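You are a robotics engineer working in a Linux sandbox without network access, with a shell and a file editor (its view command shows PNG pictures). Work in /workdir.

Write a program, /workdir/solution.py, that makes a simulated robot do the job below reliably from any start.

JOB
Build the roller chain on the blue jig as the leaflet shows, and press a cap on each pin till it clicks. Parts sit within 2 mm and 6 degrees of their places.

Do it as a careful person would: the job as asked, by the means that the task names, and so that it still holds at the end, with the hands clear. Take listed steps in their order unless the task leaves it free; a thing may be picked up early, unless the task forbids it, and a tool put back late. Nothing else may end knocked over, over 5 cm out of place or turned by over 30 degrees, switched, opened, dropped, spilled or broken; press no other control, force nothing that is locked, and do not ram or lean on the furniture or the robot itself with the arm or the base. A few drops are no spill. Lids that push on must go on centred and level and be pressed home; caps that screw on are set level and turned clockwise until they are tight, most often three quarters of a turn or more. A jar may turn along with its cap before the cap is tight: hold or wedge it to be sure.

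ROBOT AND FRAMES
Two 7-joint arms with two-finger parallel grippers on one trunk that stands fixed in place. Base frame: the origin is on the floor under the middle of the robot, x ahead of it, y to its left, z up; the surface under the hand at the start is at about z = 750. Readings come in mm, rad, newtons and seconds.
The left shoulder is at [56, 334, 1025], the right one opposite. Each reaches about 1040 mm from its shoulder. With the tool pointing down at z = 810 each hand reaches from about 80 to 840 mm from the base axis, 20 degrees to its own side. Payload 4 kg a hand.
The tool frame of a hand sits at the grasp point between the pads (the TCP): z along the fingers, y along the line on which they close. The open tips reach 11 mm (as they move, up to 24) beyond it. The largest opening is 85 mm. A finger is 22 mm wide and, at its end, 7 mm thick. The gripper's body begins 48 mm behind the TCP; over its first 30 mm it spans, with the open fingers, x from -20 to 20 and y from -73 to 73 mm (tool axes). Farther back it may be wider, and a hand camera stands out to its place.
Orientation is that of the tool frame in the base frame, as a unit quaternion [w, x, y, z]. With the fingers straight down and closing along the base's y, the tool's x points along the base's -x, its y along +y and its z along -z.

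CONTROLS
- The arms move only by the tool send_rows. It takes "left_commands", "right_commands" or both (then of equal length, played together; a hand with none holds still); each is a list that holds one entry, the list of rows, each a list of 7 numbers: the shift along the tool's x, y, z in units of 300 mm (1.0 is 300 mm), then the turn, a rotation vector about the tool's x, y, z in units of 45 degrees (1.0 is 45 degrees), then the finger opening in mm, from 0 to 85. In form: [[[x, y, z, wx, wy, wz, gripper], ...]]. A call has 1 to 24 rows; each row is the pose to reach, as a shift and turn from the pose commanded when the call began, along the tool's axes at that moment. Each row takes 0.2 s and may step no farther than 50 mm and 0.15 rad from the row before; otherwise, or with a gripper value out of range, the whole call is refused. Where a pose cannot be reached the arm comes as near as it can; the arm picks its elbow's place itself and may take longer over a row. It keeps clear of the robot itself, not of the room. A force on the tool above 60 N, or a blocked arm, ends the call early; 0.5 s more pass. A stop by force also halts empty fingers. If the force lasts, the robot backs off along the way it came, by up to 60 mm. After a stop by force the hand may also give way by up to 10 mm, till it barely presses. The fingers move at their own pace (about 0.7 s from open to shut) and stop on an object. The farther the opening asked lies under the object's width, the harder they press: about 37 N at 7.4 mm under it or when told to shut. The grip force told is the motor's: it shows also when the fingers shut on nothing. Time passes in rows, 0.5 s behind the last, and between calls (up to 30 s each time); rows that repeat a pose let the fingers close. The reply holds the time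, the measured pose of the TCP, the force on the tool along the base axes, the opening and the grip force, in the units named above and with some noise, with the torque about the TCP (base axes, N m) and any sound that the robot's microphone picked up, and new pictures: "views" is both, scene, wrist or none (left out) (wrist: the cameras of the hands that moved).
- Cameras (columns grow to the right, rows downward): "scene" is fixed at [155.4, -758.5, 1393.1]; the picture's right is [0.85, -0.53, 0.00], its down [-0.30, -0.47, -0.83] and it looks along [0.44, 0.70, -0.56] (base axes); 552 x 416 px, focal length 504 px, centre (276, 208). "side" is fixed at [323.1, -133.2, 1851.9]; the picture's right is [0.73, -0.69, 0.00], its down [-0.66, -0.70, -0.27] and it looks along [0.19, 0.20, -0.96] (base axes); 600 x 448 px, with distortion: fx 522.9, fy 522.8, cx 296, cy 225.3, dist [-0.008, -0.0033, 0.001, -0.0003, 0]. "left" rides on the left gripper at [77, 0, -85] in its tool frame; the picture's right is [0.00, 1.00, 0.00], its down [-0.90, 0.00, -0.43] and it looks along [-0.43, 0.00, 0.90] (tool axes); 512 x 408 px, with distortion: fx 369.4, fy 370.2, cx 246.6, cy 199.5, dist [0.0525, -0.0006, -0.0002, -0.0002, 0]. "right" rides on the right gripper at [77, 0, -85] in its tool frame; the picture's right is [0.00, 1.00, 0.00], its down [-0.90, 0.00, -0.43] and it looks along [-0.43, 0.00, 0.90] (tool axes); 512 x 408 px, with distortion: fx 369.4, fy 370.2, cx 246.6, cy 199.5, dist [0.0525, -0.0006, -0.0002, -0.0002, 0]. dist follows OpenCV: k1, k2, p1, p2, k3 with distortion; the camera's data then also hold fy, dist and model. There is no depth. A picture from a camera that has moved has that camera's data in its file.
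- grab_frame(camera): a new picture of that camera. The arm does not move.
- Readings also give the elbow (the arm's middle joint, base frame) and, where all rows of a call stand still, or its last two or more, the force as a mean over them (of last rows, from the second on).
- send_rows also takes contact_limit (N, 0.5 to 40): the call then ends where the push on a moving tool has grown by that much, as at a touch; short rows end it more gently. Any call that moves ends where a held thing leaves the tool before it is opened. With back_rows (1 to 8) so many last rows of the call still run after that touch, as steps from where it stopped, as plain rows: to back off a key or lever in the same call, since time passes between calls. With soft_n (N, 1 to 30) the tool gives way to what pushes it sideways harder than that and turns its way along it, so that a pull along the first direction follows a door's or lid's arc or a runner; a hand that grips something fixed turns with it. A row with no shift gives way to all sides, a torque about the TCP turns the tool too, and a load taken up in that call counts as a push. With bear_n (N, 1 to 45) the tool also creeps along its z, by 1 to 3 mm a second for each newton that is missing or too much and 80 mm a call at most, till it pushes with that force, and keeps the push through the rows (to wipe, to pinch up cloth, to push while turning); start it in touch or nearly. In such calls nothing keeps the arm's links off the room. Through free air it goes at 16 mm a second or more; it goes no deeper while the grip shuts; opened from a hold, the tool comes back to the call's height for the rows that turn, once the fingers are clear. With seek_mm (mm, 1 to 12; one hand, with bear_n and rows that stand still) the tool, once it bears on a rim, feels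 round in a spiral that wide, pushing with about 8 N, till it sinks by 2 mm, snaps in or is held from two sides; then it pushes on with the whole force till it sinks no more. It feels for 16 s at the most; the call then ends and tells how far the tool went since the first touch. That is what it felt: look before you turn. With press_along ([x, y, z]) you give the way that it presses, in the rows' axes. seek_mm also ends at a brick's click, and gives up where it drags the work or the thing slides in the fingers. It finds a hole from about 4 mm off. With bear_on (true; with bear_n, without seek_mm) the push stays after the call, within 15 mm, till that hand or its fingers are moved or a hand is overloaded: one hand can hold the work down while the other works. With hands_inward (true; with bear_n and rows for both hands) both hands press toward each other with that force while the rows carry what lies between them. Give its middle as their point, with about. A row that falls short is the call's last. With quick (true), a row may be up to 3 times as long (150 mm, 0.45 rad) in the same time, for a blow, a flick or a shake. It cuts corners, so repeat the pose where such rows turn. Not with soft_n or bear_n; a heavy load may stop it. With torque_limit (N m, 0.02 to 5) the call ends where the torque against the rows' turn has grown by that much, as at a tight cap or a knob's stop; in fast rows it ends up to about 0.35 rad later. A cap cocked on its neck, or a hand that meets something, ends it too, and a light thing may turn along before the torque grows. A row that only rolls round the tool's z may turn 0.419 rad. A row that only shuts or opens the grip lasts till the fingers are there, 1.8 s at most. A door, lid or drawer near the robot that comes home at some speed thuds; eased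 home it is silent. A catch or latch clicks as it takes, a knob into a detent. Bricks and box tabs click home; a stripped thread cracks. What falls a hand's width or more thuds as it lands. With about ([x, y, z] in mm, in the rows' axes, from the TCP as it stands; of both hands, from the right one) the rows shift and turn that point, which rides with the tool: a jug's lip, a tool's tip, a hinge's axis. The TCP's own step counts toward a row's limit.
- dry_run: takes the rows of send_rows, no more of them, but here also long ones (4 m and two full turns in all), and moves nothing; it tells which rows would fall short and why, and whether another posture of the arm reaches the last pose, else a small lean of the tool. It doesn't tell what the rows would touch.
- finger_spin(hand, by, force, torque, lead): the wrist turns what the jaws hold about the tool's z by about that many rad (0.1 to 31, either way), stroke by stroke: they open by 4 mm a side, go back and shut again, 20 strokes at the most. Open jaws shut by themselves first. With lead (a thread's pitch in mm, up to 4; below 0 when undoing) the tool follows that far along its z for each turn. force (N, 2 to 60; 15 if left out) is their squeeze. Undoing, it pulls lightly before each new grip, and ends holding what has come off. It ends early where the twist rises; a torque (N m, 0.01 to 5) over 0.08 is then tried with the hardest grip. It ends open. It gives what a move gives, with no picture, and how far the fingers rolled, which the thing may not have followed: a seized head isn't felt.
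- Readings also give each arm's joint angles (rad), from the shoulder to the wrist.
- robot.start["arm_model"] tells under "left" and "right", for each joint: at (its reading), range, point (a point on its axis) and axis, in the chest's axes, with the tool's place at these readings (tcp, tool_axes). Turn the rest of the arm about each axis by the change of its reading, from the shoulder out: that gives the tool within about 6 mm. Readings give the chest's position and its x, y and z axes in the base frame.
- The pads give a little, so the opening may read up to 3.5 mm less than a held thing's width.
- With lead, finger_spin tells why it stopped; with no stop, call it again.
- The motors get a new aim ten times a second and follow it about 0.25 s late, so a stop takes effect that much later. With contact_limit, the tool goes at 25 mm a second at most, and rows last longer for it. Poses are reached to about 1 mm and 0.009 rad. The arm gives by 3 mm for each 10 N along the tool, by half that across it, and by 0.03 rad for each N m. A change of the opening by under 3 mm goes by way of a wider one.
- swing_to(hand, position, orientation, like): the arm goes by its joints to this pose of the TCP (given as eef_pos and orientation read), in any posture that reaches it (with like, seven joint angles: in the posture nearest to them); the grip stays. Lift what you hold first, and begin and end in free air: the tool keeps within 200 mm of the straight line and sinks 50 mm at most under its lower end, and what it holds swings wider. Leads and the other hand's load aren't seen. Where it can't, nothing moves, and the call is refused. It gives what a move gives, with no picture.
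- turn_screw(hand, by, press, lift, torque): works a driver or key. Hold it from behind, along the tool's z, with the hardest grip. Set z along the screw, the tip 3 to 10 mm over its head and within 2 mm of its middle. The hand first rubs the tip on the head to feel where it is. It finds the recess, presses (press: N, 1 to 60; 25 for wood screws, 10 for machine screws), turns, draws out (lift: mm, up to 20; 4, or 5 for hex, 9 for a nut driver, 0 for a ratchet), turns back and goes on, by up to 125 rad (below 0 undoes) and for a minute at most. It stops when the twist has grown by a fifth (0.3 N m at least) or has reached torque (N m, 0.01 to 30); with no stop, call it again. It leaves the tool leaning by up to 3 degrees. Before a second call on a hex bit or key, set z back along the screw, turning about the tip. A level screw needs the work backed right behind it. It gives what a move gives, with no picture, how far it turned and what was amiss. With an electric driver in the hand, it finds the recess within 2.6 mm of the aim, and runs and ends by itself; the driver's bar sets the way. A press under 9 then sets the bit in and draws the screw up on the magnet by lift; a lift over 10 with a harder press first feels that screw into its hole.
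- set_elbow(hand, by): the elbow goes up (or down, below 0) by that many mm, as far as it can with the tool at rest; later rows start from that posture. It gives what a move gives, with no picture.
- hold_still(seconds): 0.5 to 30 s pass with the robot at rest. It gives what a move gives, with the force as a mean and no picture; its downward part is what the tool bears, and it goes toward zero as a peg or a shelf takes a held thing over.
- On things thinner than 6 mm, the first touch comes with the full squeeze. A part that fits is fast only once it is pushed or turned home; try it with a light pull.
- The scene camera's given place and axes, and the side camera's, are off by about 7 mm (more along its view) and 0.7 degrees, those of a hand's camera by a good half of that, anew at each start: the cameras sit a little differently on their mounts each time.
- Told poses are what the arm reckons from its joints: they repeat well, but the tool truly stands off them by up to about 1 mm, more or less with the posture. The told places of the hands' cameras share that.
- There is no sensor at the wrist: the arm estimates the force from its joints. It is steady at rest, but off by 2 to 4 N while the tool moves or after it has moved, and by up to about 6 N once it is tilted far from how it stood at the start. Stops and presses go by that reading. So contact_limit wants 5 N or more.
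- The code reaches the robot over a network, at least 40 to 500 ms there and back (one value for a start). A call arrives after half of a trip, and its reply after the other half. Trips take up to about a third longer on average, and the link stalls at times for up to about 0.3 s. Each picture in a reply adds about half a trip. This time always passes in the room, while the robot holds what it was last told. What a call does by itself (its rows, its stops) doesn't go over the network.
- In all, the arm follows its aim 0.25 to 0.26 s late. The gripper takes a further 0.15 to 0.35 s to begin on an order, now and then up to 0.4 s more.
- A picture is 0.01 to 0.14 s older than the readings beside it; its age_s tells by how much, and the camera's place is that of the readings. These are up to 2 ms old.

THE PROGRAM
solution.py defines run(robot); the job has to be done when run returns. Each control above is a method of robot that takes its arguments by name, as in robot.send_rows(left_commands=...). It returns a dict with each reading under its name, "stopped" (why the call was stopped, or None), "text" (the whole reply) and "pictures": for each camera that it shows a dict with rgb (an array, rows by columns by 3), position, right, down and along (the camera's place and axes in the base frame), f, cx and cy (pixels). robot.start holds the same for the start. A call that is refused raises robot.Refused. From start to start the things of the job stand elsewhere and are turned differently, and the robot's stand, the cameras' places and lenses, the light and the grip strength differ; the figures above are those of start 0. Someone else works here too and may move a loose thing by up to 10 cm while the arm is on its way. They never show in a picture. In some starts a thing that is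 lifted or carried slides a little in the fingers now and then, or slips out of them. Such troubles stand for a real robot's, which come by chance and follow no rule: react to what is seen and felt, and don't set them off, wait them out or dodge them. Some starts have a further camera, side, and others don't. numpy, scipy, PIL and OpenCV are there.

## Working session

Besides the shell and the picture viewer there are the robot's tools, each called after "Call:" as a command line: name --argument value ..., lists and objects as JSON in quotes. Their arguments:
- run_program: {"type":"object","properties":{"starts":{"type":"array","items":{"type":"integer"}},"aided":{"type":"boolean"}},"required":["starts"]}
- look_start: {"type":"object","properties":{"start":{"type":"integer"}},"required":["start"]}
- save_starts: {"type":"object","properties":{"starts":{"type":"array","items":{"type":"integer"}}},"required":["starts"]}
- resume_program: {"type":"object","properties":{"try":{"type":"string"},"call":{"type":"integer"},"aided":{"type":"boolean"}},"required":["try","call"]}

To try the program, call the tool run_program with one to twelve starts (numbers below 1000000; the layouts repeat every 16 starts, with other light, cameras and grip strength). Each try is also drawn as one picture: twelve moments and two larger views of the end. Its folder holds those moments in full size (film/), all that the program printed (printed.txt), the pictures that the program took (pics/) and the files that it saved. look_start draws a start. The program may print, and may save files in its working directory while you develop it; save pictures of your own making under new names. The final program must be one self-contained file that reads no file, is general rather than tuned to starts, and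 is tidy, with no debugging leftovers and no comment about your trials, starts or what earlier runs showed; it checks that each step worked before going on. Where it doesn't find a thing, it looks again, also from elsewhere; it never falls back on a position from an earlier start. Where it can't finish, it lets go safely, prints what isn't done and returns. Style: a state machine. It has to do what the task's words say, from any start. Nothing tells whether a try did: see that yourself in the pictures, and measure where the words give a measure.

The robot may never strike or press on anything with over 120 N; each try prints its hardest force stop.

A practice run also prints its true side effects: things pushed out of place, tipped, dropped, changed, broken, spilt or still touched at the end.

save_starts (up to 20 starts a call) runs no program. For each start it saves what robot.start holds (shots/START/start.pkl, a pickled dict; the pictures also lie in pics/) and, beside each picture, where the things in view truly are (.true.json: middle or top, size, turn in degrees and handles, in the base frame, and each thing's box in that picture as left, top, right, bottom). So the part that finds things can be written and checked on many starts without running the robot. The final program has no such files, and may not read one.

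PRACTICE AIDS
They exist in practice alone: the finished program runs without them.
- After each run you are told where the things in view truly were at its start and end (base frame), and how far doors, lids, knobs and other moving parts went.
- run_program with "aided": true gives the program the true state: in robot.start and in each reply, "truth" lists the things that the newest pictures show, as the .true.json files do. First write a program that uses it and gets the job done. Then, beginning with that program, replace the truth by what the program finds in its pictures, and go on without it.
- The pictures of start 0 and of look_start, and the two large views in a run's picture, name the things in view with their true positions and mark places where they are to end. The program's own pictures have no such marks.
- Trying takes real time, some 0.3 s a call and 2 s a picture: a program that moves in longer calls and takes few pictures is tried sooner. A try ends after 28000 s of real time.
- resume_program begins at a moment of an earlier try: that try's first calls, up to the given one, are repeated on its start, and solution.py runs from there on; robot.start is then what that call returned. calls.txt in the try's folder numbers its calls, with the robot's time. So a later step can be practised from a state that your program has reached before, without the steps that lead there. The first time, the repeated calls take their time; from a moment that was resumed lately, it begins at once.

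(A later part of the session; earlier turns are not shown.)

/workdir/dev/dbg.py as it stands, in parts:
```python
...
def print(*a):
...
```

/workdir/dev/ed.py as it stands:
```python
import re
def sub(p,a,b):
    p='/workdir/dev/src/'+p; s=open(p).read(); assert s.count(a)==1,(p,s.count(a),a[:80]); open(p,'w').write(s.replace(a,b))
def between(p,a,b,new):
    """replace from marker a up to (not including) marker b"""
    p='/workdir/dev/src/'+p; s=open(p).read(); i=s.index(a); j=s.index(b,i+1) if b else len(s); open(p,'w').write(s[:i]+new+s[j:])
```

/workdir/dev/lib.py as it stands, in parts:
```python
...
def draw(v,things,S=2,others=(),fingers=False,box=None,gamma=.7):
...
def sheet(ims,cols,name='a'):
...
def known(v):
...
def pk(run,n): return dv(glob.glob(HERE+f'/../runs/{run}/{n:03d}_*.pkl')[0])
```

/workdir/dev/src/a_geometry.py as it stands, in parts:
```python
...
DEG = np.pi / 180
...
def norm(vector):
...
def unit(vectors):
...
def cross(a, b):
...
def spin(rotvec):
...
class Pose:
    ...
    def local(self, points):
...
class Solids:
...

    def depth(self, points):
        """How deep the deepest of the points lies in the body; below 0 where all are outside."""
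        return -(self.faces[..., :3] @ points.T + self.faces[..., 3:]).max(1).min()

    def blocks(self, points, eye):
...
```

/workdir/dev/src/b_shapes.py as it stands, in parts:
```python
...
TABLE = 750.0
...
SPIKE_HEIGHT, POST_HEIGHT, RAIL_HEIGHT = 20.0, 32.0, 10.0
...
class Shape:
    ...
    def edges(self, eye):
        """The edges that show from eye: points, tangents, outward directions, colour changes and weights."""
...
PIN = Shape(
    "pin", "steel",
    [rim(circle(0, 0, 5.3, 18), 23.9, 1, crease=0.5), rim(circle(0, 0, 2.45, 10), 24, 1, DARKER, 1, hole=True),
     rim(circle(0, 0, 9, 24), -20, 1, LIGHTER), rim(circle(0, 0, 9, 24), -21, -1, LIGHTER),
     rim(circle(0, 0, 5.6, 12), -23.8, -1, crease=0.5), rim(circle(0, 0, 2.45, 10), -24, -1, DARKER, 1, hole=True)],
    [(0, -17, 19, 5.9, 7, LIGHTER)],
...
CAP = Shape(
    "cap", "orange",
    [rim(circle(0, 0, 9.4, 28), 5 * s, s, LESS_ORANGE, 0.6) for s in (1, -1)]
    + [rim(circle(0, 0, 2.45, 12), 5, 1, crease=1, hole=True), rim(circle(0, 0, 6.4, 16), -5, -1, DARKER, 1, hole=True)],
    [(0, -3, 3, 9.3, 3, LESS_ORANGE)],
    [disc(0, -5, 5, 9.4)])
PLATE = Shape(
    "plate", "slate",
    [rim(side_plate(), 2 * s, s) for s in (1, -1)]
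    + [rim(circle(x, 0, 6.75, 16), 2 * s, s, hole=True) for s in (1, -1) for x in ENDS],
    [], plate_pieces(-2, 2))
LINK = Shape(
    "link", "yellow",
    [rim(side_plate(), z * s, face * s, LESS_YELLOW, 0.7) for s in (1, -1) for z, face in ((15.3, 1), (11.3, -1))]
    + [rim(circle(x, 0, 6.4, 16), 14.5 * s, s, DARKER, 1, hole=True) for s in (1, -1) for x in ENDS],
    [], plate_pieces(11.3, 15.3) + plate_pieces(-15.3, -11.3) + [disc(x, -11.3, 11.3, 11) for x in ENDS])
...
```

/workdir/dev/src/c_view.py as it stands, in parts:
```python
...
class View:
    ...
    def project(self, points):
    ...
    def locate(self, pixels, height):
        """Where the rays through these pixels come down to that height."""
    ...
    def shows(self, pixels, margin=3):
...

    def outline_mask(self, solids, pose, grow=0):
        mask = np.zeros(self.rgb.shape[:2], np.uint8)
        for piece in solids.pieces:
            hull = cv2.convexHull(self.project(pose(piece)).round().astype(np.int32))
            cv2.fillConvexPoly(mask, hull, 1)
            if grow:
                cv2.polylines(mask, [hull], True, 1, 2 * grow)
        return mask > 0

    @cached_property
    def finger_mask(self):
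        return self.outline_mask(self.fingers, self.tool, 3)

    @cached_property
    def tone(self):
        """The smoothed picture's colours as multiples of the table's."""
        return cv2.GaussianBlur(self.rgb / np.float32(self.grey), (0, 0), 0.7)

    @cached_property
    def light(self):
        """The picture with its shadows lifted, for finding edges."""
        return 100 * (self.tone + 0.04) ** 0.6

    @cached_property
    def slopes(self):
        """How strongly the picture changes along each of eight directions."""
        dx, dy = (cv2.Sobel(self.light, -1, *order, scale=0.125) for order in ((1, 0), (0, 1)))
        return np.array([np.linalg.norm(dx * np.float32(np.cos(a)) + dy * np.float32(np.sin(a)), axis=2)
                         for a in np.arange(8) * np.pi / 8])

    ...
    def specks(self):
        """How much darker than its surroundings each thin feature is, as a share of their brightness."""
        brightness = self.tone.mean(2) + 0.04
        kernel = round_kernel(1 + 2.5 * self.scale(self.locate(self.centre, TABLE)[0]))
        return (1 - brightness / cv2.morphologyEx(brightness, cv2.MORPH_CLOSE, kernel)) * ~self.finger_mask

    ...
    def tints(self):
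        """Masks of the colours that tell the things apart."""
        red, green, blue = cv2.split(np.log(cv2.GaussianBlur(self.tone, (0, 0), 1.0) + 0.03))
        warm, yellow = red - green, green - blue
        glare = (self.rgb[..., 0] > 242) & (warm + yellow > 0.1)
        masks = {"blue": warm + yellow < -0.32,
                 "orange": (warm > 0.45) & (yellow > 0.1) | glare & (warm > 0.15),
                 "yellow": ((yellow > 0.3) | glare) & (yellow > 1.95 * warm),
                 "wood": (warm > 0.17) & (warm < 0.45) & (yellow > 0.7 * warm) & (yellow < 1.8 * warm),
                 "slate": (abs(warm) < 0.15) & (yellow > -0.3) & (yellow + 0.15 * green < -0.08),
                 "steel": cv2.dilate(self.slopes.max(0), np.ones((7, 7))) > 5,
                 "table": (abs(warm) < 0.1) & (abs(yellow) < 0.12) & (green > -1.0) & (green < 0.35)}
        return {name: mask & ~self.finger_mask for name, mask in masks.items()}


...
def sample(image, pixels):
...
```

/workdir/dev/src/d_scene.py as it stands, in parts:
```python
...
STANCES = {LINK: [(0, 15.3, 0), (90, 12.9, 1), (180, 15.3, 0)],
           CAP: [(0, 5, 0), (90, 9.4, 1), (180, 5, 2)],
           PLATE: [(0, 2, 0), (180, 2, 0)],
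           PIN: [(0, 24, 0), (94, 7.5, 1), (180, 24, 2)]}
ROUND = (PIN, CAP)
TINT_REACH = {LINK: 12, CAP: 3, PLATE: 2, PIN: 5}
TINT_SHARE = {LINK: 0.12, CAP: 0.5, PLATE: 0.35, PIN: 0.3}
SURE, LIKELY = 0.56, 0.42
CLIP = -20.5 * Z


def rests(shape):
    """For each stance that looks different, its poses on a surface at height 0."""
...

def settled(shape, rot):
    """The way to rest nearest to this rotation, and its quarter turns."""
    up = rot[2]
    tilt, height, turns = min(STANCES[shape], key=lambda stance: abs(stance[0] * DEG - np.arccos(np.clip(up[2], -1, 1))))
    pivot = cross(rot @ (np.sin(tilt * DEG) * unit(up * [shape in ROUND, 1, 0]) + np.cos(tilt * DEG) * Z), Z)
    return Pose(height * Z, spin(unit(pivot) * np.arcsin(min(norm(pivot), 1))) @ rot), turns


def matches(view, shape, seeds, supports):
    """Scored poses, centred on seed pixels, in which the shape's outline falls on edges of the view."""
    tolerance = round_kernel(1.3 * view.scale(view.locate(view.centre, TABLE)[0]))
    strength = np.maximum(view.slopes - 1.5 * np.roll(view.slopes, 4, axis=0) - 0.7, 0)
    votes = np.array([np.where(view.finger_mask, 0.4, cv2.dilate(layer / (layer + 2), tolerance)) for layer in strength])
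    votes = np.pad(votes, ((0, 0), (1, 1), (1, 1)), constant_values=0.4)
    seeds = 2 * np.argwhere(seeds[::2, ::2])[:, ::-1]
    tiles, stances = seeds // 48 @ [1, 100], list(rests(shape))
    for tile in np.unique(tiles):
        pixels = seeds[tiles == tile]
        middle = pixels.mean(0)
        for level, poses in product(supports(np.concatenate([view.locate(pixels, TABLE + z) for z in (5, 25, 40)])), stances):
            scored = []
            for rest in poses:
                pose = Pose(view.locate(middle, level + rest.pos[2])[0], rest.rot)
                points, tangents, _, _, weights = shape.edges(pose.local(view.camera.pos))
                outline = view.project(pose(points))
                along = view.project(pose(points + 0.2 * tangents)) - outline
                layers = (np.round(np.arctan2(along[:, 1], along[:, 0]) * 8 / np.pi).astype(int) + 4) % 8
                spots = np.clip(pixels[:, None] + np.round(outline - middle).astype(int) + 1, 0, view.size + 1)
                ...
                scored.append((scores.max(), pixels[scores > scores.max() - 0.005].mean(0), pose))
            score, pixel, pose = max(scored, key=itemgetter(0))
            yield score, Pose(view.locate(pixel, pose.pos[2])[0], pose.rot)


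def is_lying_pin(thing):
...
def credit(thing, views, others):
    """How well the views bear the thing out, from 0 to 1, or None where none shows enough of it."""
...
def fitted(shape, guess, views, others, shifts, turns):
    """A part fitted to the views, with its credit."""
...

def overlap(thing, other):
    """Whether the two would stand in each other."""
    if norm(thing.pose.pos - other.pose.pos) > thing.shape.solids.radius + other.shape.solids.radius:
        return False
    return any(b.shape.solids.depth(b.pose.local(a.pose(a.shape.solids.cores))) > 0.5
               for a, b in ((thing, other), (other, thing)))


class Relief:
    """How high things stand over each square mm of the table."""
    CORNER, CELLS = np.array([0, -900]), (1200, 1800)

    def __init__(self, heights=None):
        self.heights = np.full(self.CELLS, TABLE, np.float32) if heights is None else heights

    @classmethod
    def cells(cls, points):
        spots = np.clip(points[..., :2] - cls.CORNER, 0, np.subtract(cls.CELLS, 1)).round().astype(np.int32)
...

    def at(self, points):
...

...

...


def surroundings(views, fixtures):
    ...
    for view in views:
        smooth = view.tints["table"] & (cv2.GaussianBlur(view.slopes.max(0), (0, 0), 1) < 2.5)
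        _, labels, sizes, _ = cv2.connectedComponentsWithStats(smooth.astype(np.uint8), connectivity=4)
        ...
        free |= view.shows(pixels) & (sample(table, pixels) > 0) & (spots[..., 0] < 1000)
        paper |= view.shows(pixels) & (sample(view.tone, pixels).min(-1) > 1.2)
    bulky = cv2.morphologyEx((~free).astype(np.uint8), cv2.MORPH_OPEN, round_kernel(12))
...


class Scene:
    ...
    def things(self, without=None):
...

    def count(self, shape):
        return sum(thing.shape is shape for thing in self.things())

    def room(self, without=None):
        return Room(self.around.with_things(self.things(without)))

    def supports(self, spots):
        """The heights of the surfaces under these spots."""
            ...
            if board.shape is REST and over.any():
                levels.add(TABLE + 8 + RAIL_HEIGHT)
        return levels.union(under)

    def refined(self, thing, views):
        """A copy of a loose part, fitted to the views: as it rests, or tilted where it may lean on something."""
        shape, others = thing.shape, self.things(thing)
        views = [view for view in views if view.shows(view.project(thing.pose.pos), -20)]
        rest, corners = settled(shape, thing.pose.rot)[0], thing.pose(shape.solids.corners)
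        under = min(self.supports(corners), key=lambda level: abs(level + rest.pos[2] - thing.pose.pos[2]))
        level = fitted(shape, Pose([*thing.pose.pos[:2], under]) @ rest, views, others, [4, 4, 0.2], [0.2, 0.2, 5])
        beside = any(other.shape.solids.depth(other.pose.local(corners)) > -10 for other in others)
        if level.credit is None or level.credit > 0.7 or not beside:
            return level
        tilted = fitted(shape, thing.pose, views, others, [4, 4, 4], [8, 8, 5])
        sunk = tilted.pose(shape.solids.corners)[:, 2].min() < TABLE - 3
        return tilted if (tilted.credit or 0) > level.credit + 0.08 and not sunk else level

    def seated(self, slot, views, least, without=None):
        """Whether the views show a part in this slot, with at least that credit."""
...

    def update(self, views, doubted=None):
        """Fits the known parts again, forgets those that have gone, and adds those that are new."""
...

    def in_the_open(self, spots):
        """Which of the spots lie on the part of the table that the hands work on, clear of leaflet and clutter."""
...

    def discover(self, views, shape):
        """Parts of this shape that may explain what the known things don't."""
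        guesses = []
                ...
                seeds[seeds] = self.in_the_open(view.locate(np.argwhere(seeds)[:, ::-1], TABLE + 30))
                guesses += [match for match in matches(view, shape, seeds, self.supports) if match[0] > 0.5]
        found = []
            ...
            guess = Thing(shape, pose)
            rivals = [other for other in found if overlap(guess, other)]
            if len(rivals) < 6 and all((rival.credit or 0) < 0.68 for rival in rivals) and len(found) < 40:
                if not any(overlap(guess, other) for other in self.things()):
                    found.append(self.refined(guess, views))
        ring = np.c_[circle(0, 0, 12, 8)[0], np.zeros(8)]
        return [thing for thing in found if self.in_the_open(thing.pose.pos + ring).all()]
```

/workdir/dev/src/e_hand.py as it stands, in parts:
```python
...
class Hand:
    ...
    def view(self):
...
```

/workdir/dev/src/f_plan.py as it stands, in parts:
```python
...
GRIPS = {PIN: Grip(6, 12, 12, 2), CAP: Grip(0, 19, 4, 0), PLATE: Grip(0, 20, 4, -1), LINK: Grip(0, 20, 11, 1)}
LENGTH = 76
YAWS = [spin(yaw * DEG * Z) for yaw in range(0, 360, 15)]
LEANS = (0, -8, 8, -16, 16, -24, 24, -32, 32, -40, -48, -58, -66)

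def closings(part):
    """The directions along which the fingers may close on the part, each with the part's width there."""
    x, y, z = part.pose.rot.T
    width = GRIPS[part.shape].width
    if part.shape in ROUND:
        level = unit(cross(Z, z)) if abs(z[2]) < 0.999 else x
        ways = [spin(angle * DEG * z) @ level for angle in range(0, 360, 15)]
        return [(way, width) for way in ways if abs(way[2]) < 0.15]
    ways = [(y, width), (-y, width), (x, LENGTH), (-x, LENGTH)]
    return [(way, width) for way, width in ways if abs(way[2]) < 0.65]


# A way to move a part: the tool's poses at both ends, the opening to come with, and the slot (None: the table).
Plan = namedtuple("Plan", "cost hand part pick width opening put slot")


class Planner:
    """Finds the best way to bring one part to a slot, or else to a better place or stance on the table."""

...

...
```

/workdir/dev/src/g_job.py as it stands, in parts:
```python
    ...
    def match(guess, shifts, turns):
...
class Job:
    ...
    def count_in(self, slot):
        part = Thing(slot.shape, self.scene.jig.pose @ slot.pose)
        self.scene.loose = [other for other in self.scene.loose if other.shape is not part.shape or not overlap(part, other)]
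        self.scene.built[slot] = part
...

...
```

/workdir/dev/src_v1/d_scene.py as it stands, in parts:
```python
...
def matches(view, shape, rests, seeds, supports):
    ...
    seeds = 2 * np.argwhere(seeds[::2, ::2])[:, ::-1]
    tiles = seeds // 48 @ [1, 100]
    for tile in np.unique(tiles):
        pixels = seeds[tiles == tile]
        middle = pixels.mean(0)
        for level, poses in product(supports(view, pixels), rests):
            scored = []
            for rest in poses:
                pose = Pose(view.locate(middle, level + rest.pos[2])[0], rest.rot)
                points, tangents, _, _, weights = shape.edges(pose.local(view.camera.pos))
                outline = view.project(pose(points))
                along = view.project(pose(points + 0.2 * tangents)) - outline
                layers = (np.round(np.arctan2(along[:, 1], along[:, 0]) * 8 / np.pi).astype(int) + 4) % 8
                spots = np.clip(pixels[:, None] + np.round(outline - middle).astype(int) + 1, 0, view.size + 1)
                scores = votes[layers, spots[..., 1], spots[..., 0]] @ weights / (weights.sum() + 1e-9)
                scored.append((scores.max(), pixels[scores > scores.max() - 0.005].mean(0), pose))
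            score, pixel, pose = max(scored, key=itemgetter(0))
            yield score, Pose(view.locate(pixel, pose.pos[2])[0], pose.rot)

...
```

```bash
cd /workdir/dev; export OMP_NUM_THREADS=1 OPENBLAS_NUM_THREADS=1; cat > t30.py <<'E'
from lib import *
ims=[]
for n in (141,144,146,154,156,160):
    try: v=pk('015_start18',n)
    except IndexError: continue
    th=[t for t in known(v) if t.shape is PLATE and not t.built]
    print(n,[(t['centre'],t['yaw'],t['tilt']) for t in v.d['truth'] if t['name']=='outer plate' and t['centre'][1]<-360])
    ims.append(draw(v,th,1))
print([t for t in v.d['truth'] if t['name']=='outer plate'][0])
sheet(ims,3)
E
python3 t30.py; cd ..; sed -n '446,470p;563,580p' runs/014_start12/log.txt | grep -v " pic" | cut -c1-170
```

```text
141 [([573.0, -368.0, 770.0], -26.0, 0), ([540.0, -378.0, 767.0], -13.0, 25)]
144 [([573.0, -368.0, 770.0], -26.0, 0), ([540.0, -378.0, 767.0], -13.0, 25)]
146 [([573.0, -368.0, 770.0], -26.0, 0), ([540.0, -378.0, 767.0], -13.0, 25)]
154 [([574.0, -369.0, 770.0], -29.0, 0), ([508.0, -379.0, 757.0], -20.0, 7)]
156 [([574.0, -369.0, 770.0], -29.0, 0), ([508.0, -379.0, 757.0], -20.0, 7)]
160 [([574.0, -369.0, 770.0], -29.0, 0), ([508.0, -379.0, 757.0], -20.0, 7)]
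{'name': 'outer plate', 'centre': [621.0, -271.0, 770.0], 'size': [76.0, 25.0, 4.0], 'yaw': -25.0, 'tilt': 0, 'foot_top_z': [768.0, 772.0]}
  250 t484 send r [ 669.5 -373.2  790.1] [-180.   -0.   -0.] op35.3 F[0 0 1]   
  251 t486 send r [ 669.8 -373.4  775.7] [180.  -0.  -0.] op35.3 F[0 0 1] cont7  
  252 t487 send r [ 669.8 -373.3  775.9] [180.  -0.  -0.] op18.9 F[0 0 1]   
CARRY 
  253 t490 send r [ 541.7 -164.8  857.2] [180.  -0.   0.] op18.9 F[ 1 -1  0]   
ALIGN 
     held 0.53 change [-0.   0.2  0.   0.   0.1 -0. ]
PUT_ASIDE 
CARRY 
  255 t493 send r [420.8 -19.5 797.9] [180.   0.  -0.] op18.9 F[-2  0  2]   
SET_DOWN 
     held 0.51 change [-0.   0.   0.  -0.   0.1 -0. ]
  257 t495 send r [420.6 -18.5 786.3] [180.  -0.   0.] op18.9 F[0 0 1]   
  258 t496 send r [420.8 -20.4 775.5] [180.   0.  -0.] op18.9 F[0 0 2] cont6 CONTACT 
  259 t498 send r [421.  -19.9 775.4] [180.   0.  -0.] op31.1 F[1 0 1]   
  260 t499 send r [421.  -19.7 820.5] [180.   0.  -0.] op31.1 F[ 0  0 -2]   
  261 t503 send r [ 400.  -468.7 1040.8] [-120.    0.   -0.] op31.1 F[ 0 -1  1]   
  262 t507 send l [371.7 -68.  876.5] [135.   0.  -0.] op85.0 F[ 0 -2 -1]   
  264 t509 send l [420.2 -20.7 850.1] [135.   0.   0.] op85.0 F[ 1 -2 -2]   
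     update 2.0s
  319 t599 send r [ 541.3 -114.8  858.2] [-165.   -0.   -0.] op19.2 F[2 0 1]   
ALIGN 
     held 0.57 change [-0.5  0.3  0.   0.   0.   0. ]
     align err [ -0.1  -0.5 -18.4  -0.2  -0.   -0. ] jig [ 0.1 -0.6  0.1]
  321 t601 send r [ 540.4 -114.1  839.8] [-165.    0.    0.] op19.2 F[0 0 1]   
     held 0.56 change [ 0.1 -0.  -0.   0.   0.  -0. ]
PUT_ASIDE 
CARRY 
  323 t604 send r [420.6 -20.5 796.1] [-165.   -0.   -0.] op19.2 F[ 0 -2  2]   
SET_DOWN 
     held 0.52 change [-0.1 -0.1  0.  -0.   0.  -0. ]
  325 t605 send r [420.2 -21.6 785.1] [-165.   -0.   -0.] op19.2 F[1 0 1]   
  326 t607 send r [420.5 -20.7 774.4] [-165.   -0.   -0.] op19.2 F[ 1 -1  3] cont6 CONTACT 
  327 t608 send r [420.5 -20.7 774.3] [-165.   -0.   -0.] op31.1 F[ 2 -1  2]   
  328 t610 send r [420.9 -20.7 819.2] [-165.   -0.   -0.] op31.1 F[-1 -1 -1]   
```

View /workdir/pics/a.png

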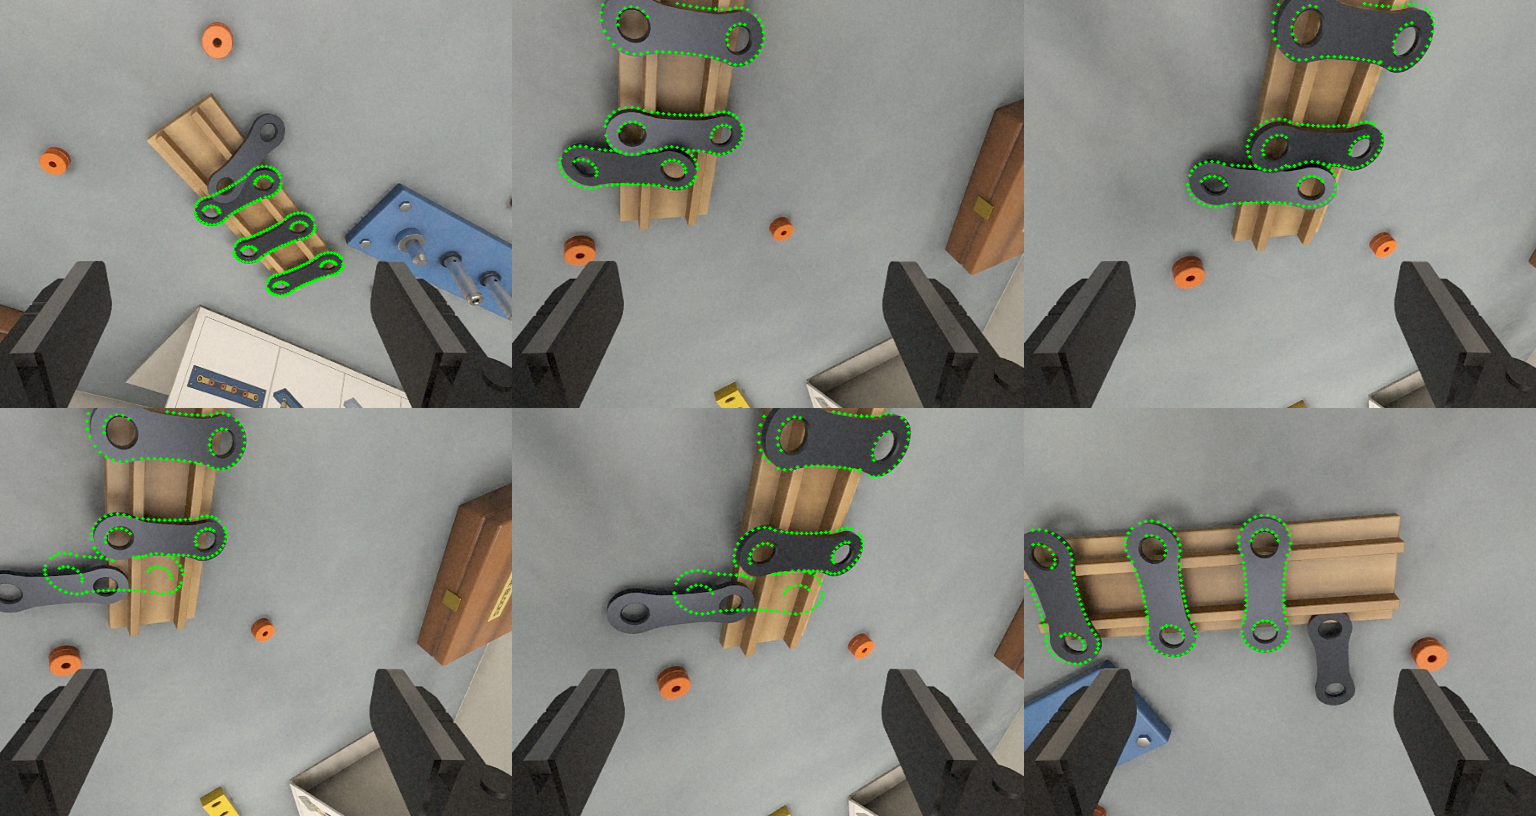

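```bash
cd /workdir/dev; export OMP_NUM_THREADS=1 OPENBLAS_NUM_THREADS=1; rm -rf src_v2; cp -r src src_v2; cat > e1.py <<'E'
from ed import *
# ---- geometry: share of points inside
sub('a_geometry.py','''    def depth(self, points):
        """How deep the deepest of the points lies in the body; below 0 where all are outside."""
        return -(self.faces[..., :3] @ points.T + self.faces[..., 3:]).max(1).min()
''','''    def depths(self, points):
        """How deep each of the points lies in the body; below 0 where it is outside."""
        return -(self.faces[..., :3] @ points.T + self.faces[..., 3:]).max(1).min(0)
''')
# ---- views: keep less in memory
sub('c_view.py','''    @cached_property
    def tone(self):''','''    def tone(self):''')
sub('c_view.py','(self.tone + 0.04) ** 0.6','(self.tone() + 0.04) ** 0.6')
sub('c_view.py','''    @cached_property
    def slopes(self):''','''    def slopes(self):''')
sub('c_view.py','self.tone.mean(2)','self.tone().mean(2)')
sub('c_view.py','cv2.GaussianBlur(self.tone, ','cv2.GaussianBlur(self.tone(), ')
sub('c_view.py','self.slopes.max(0)','self.slopes().max(0)')
sub('c_view.py','''    def outline_mask(self''','''    def looks_down_on(self, point):
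        """Whether the point is in the picture, near enough and seen steeply enough to judge a part there."""
        sight = self.camera.pos - point
        return self.shows(self.project(point), -20) and 0.6 * norm(sight) < sight[2] and norm(sight) < 400

    def outline_mask(self''')
sub('d_scene.py','''    strength = np.maximum(view.slopes - 1.5 * np.roll(view.slopes, 4, axis=0) - 0.7, 0)
    votes = np.array([np.where(view.finger_mask, 0.4, cv2.dilate(layer / (layer + 2), tolerance)) for layer in strength])
    votes = np.pad(votes, ((0, 0), (1, 1), (1, 1)), constant_values=0.4)
''','''    slopes, votes = view.slopes(), np.full((8, *(view.size[::-1] + 2 * BORDER)), 0.4, np.float32)
    for k in range(8):
        strength = np.maximum(slopes[k] - 1.5 * slopes[k - 4] - 0.7, 0)
        layer = cv2.dilate(strength / (strength + 2), tolerance)
        votes[k, BORDER:-BORDER, BORDER:-BORDER] = np.where(view.finger_mask, 0.4, layer)
''')
between('d_scene.py','    tiles, stances = seeds','            score, pixel, pose = max','''    tiles = seeds // 48 @ [1, 100]
    for tile in np.unique(tiles):
        pixels = seeds[tiles == tile]
        middle, starts = pixels.mean(0), (pixels + BORDER) @ [1, votes.shape[2]]
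        levels = supports(np.concatenate([view.locate(pixels, TABLE + z) for z in (5, 25, 45)]))
        for level, poses in product(levels, stances):
            scored, centre = [], view.locate(middle, level + poses[0].pos[2])[0]
            for rest in poses:
                pose = Pose(centre, rest.rot)
                points, tangents, _, _, weights = shape.edges(pose.local(view.camera.pos))
                outline, ahead = view.project(pose([points, points + 0.2 * tangents]))
                layers = (np.round(np.arctan2(*(ahead - outline).T[::-1]) * 8 / np.pi).astype(int) + 4) % 8
                offsets = np.clip(outline - middle, -BORDER, BORDER).round().astype(int) @ [1, votes.shape[2]]
                scores = votes.take(starts[:, None] + (offsets + layers * votes[0].size)) @ weights / weights.sum()
                scored.append((scores.max(), pixels[scores > scores.max() - 0.005].mean(0), pose))
''')
sub('d_scene.py','def matches(view, shape, seeds, supports):','def matches(view, shape, stances, seeds, supports):')
sub('d_scene.py','SURE, LIKELY = 0.56, 0.42\n','SURE, LIKELY = 0.56, 0.42\nBORDER = 120\n')
sub('d_scene.py','ROUND = (PIN, CAP)\n','''# The ways for a plate or a link to lean on something: its roll and its pitch in degrees.
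LEANINGS = [(30, 0), (55, 0), (80, 0), (0, 18), (0, 36), (30, 20), (30, -20), (55, 20), (55, -20)]
NEEDED = {PIN: 4, PLATE: 4, LINK: 3, CAP: 4}
ROUND = (PIN, CAP)
''')
sub('d_scene.py','def settled(shape, rot):','''def leanings(shape):
    """For each way to lean, its poses with the lowest corner at height 0."""
    for roll, pitch in LEANINGS:
        rot = spin(pitch * DEG * Y) @ spin(roll * DEG * X)
        height = -(shape.solids.corners @ rot[2]).min()
        yield [Pose(height * Z, spin(yaw * DEG * Z) @ rot) for yaw in range(0, 360, 8)]


def settled(shape, rot):''')
sub('d_scene.py','cv2.GaussianBlur(view.slopes.max(0)','cv2.GaussianBlur(view.slopes().max(0)')
sub('d_scene.py','sample(view.tone, pixels)','sample(view.tone(), pixels)')
between('d_scene.py','def overlap(thing, other):','class Relief','''def overlap(thing, other):
    """The share of one of the two that would stand in the other."""
    if norm(thing.pose.pos - other.pose.pos) > thing.shape.solids.radius + other.shape.solids.radius:
        return 0.0
    return max((b.shape.solids.depths(b.pose.local(a.pose(a.shape.solids.cores))) > 0.5).mean()
               for a, b in ((thing, other), (other, thing)))


def same_patch(thing, other, views):
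    """Whether the two are alike and cover much the same pixels in all views."""
    if thing.shape is not other.shape or norm(thing.pose.pos - other.pose.pos) > 70:
        return False
    pairs = ([view.outline_mask(part.shape.solids, part.pose) for part in (thing, other)] for view in views)
    return all((a & b).sum() >= 0.45 * (a | b).sum() for a, b in pairs)


''')
between('d_scene.py','    def count(self, shape):','    def room(self','''    def lacking(self, shape, least=SURE):
        """How many parts of this shape are neither built in nor known with at least that credit."""
        parts = [*self.built.values(), *(part for part in self.loose if part.credit >= least)]
        return NEEDED[shape] - sum(part.shape is shape for part in parts)

''')
sub('d_scene.py','''                levels.add(TABLE + 8 + RAIL_HEIGHT)
''','''                levels.add(TABLE + 8 + RAIL_HEIGHT)
        for part in self.built.values():
            if (abs(part.pose.local(spots)[:, :2]) < part.shape.solids.corners[:, :2].max(0)).all(1).any():
                levels.add(round(part.pose.pos[2] + part.shape.height / 2))
''')
between('d_scene.py','    def refined(self','    def seated(self','''    def refined(self, thing, views):
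        """A copy of a loose part, fitted to the views: as it rests, or tilted where it may lean on something."""
        shape, others = thing.shape, self.things(thing)
        views = [view for view in views if view.looks_down_on(thing.pose.pos)]
        rest, corners = settled(shape, thing.pose.rot)[0], thing.pose(shape.solids.corners)
        under = min(self.supports(corners), key=lambda level: abs(level + rest.pos[2] - thing.pose.pos[2]))
        level = fitted(shape, Pose([*thing.pose.pos[:2], under]) @ rest, views, others, [4, 4, 0.2], [0.2, 0.2, 5])
        beside = any(other.shape.solids.depths(other.pose.local(corners)).max() > -12 for other in others)
        if not beside or is_lying_pin(thing) or (level.credit or 0) > 0.75:
            return level
        tilted = fitted(shape, thing.pose, views, others, [4, 4, 4], [8, 8, 5])
        sunk = tilted.pose(shape.solids.corners)[:, 2].min() < TABLE - 4
        return tilted if (tilted.credit or 0) > (level.credit or 0) + 0.08 and not sunk else level

''')
between('d_scene.py','    def update(self','    def in_the_open','''    def clashes(self, part, views=()):
        """Whether the part can't be there along with the known things; a spike or pin may stand in its hole."""
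        return any(overlap(part, other) > 0.3 * (other not in self.loose) or views and same_patch(part, other, views)
                   for other in self.things())

    def update(self, views, doubted=None, sought=None):
        """Fits the known parts again, forgets those that have gone, and finds those that are lacking."""
        doubtful = []
        for part in self.loose:
            again = self.refined(part, views)
            if again.credit is not None:
                part.pose, part.credit = again.pose, again.credit
            if again.credit is not None and part.credit < SURE or part is doubted:
                doubtful.append(part)
        for shape in STANCES:
            rivals = [(part.credit + 0.1, part) for part in doubtful if part.shape is shape]
            kept = [part for part in self.loose if part.shape is not shape or part not in doubtful]
            self.loose = list(kept)
            wanted = max(self.lacking(shape), len(rivals), shape is sought)
            for stances, handicap in ((rests, 0), (leanings, 0.05))[:1 if shape in ROUND else 2]:
                if sum(part.credit >= SURE + 0.06 for part in self.loose[len(kept):]) < wanted:
                    self.loose = [part for part in self.loose if part in kept or handicap and part.credit > 0.7]
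                    found = self.discover(views, shape, list(stances(shape)))
                    rivals += [((part.credit or 0) - handicap, part) for part in found]
                    self.loose = list(kept)
                    for merit, part in sorted(rivals, key=itemgetter(0), reverse=True):
                        if merit > LIKELY and len(self.loose) < len(kept) + wanted and not self.clashes(part, views):
                            self.loose.append(part)

''')
sub('d_scene.py','def discover(self, views, shape):\n        """Parts of this shape that','def discover(self, views, shape, stances):\n        """Parts of this shape, in or near these stances, that')
sub('d_scene.py','guesses += [match for match in matches(view, shape, seeds, self.supports) if match[0] > 0.5]','guesses += [match for match in matches(view, shape, stances, seeds, self.supports) if match[0] > 0.5]')
sub('d_scene.py','''if overlap(guess, other)]''','''if overlap(guess, other) > 0]''')
sub('d_scene.py','if not any(overlap(guess, other) for other in self.things()):','if not self.clashes(guess):')
sub('g_job.py','or not overlap(part, other)]','or overlap(part, other) == 0]')
E
python3 e1.py; cat t10.py
```

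```text
from lib import *
from multiprocessing import Pool
def one(s):
    V=views(s,'*survey'); t0=time.time()
    sc=Scene(Thing(JIG,CAL(s)['jig']),V); t1=time.time(); sc.update(V)
    T={(t.shape.name,tuple(t.pose.pos)):t for v in V for t in true_things(v.d)}; T=list(T.values())
    out=f"{s} t {t1-t0:.1f} {time.time()-t1:.1f} "+str([(b.shape.name[:5],b.pose.pos[:2].round(1).tolist(),round(max(Outline(v,b).agreement() for v in V),2)) for b in sc.boards])+'\n'
    by={}
    for t in sc.loose:
        m=[u for u in T if u.shape is t.shape and norm(u.pose.pos-t.pose.pos)<8]
        if m: T.remove(m[0]); by.setdefault(t.shape.name,[]).append(f"{t.credit:.2f}/{norm(m[0].pose.pos-t.pose.pos):.0f}"+(f"T{np.degrees(np.arccos(t.pose.rot[2,2])):.0f}" if t.pose.rot[2,2]<.999 else ''))
        else: out+=f"   FALSE {t.shape.name} {t.pose.pos.round()} {t.credit:.2f} tilt {np.degrees(np.arccos(t.pose.rot[2,2])):.0f}\n"
    for u in T: out+=f"   MISS {u.shape.name} {u.pose.pos}\n"
    h=sc.around.with_things(sc.things()).heights[::-4,::-4]
    return out+'   '+' '.join(k+' '+' '.join(v) for k,v in by.items()),cv2.applyColorMap(np.clip(np.sqrt(h-750)*15,0,255).astype(np.uint8),cv2.COLORMAP_TURBO)[...,::-1]
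if __name__=='__main__':
    cv2.setNumThreads(1)
    R=Pool(2).map(one,list(map(int,sys.argv[1:])) or [s for s in range(16) if s!=10],1)
    for o,_ in R: print(o)
    sheet([i for _,i in R],4,"b")
```

```bash
cd /workdir/dev; export OMP_NUM_THREADS=1 OPENBLAS_NUM_THREADS=1; cat > e2.py <<'E'
from ed import *
between('d_scene.py','    def update(self','    def in_the_open','''    def admit(self, rivals, least, most, views):
        """Adds the parts with at least that merit, the best first and so many at most. Returns their number."""
        before = len(self.loose)
        for merit, part in sorted(rivals, key=itemgetter(0), reverse=True):
            if merit > least and len(self.loose) < before + most and not self.clashes(part, views):
                self.loose.append(part)
        return len(self.loose) - before

    def update(self, views, sought=None, doubted=None):
        """Fits the known parts again, forgets those that have gone, and finds those that are lacking."""
        doubtful = [doubted] if doubted else []
        for part in self.loose:
            again = self.refined(part, views)
            if again.credit is not None:
                part.pose, part.credit = again.pose, again.credit
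                if part.credit < SURE and part is not doubted:
                    doubtful.append(part)
        for shape in STANCES:
            known = [part for part in doubtful if part.shape is shape]
            self.loose = [part for part in self.loose if part not in known]
            wanted = max(self.lacking(shape), len(known), shape is sought)
            rivals = [(part.credit + 0.1, part) for part in known]
            if wanted:
                rivals += [(part.credit, part) for part in self.discover(views, shape, list(rests(shape)))]
                wanted -= self.admit(rivals, CLEAR, wanted, views)
            if wanted and shape is sought and shape not in ROUND:
                rivals += [(part.credit - 0.05, part) for part in self.discover(views, shape, list(leanings(shape)))]
            self.admit(rivals, LIKELY, wanted, views)

''')
sub('d_scene.py','SURE, LIKELY = 0.56, 0.42\n','CLEAR, SURE, LIKELY = 0.68, 0.56, 0.42\n')
sub('d_scene.py','(rival.credit or 0) < 0.68','(rival.credit or 0) < CLEAR')
sub('d_scene.py','if self.in_the_open(thing.pose.pos + ring).all()]','if thing.credit and self.in_the_open(thing.pose.pos + ring).all()]')
# ---- planning
sub('f_plan.py','LENGTH = 76\n','')
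between('f_plan.py','def closings(part):','class Planner','''def closings(part):
    """The directions along which the fingers may close on the part."""
    x, y, z = part.pose.rot.T
    if part.shape in ROUND:
        level = unit(cross(Z, z)) if abs(z[2]) < 0.999 else x
        return [way for way in (spin(angle * DEG * z) @ level for angle in range(0, 360, 15)) if abs(way[2]) < 0.15]
    if part.shape is LINK and abs(y[2]) > 0.8:
        return [z, -z]
    return [y, -y] if abs(y[2]) < 0.4 else []


# A way to move a part: the tool's poses at both ends, the opening to come with, and the slot (None: the table).
# With an opening of 0, the part is not gripped but dragged.
Plan = namedtuple("Plan", "cost hand part pick width opening put slot")


''')
E
python3 e2.py; grep -n "LENGTH\|width" src/f_plan.py | cut -c1-170; cat t14.py
```

```text
81:Grip = namedtuple("Grip", "z width bite least_bite")
100:Plan = namedtuple("Plan", "cost hand part pick width opening put slot")
111:    def looseness(self, hold, width):
114:        short = (self.grip.bite - tip_reach(width) + z) / (self.grip.bite - self.grip.least_bite)
118:        for (way, width), lean in product(closings(self.part), LEANS):
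120:            tool = Pose(self.part.pose(self.grip.z * Z) - (tip_reach(width) - self.grip.bite) * down,
125:                yield strain + 8 * repeats + 6 * (width == LENGTH), hand, tool, width
127:    def targets(self, rot, closing, width):
129:        for slot in self.slots if self.turns == 0 and width < LENGTH else ():
140:    def puts(self, hand, tool, hold, width, limit):
143:        for cost, target, slot in self.targets(tool.rot @ hold.rot, tool.rot[:, 1], width):
149:            yield cost, target, put.raised(self.room.lack(put, (width, min(width + 12, OPEN)))), slot
153:        for cost, hand, tool, width in sorted(self.picks(hands), key=itemgetter(0)):
157:                openings = (width, min(width + margin / 2, OPEN), min(width + margin, OPEN))
160:                so_far = cost + tightness + self.looseness(hold, width)
161:                kind = hand, *hold.pos.round(), *hold.rot[:, 2].round(2), width, self.part.shape in ROUND or hold.rot[1].sum() > 0
165:                for put_cost, target, put, slot in self.puts(hand, pick, hold, width, best.cost - so_far):
167:                    total = cost + tightness + put_cost + self.looseness(hold, width)
170:                        best = Plan(total, hand, self.part, pick, width, openings[-1], put, slot)
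from lib import *
from multiprocessing import Pool
class R: pass
def one(s):
    f=f'/tmp/scene{s}.pk'
    V=views(s,'*survey'); sc=Scene(Thing(JIG,CAL(s)['jig']),V)
    if not os.path.exists(f):
        sc.update(V); pickle.dump([(t.shape.name,t.pose.pos,t.pose.rot,t.credit) for t in sc.loose],open(f,'wb'))
    SH={x.name:x for x in(PIN,CAP,PLATE,LINK)}; sc.loose=[Thing(SH[n],Pose(p,r)) for n,p,r,c in pickle.load(open(f,'rb'))]
    r=R(); r.start=pickle.load(open(f'../shots/{s}/start.pkl','rb')); r.start.setdefault('text',''); H=[Hand(r,h) for h in('left','right')]
    out=[]; t0=time.time()
    for step in STEPS:
        for n in range(12):
            slots=[x for x in step if x not in sc.built]
            if not slots: break
            for part in sorted((t for t in sc.loose if t.shape is slots[0].shape),key=lambda t:-abs(t.pose.pos[1])):
                p=Planner(sc,part,slots,[]).best(H)
                if p: break
                out.append(f'NONE({part.shape.name}{part.pose.pos.round()})')
            if not p: break
            out.append(f"{part.shape.name[:2]}{p.hand.name[0]}{tool_angles(p.pick.rot)[1]/DEG:.0f}"+('' if p.slot else f"->T{tool_angles(p.put.rot)[1]/DEG:.0f}")+(f'c{p.cost:.0f}' if p.cost>6 else ''))
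            part.pose=p.put@p.pick.inverse()@part.pose
            if p.slot: sc.loose.remove(part); sc.built[p.slot]=part
    return f"{s} {time.time()-t0:.0f}s {len(sc.built)} "+' '.join(out)
if __name__=='__main__':
    cv2.setNumThreads(1)
    for o in Pool(2).map(one,list(map(int,sys.argv[1:])) or [s for s in range(16) if s!=10],1): print(o)
```

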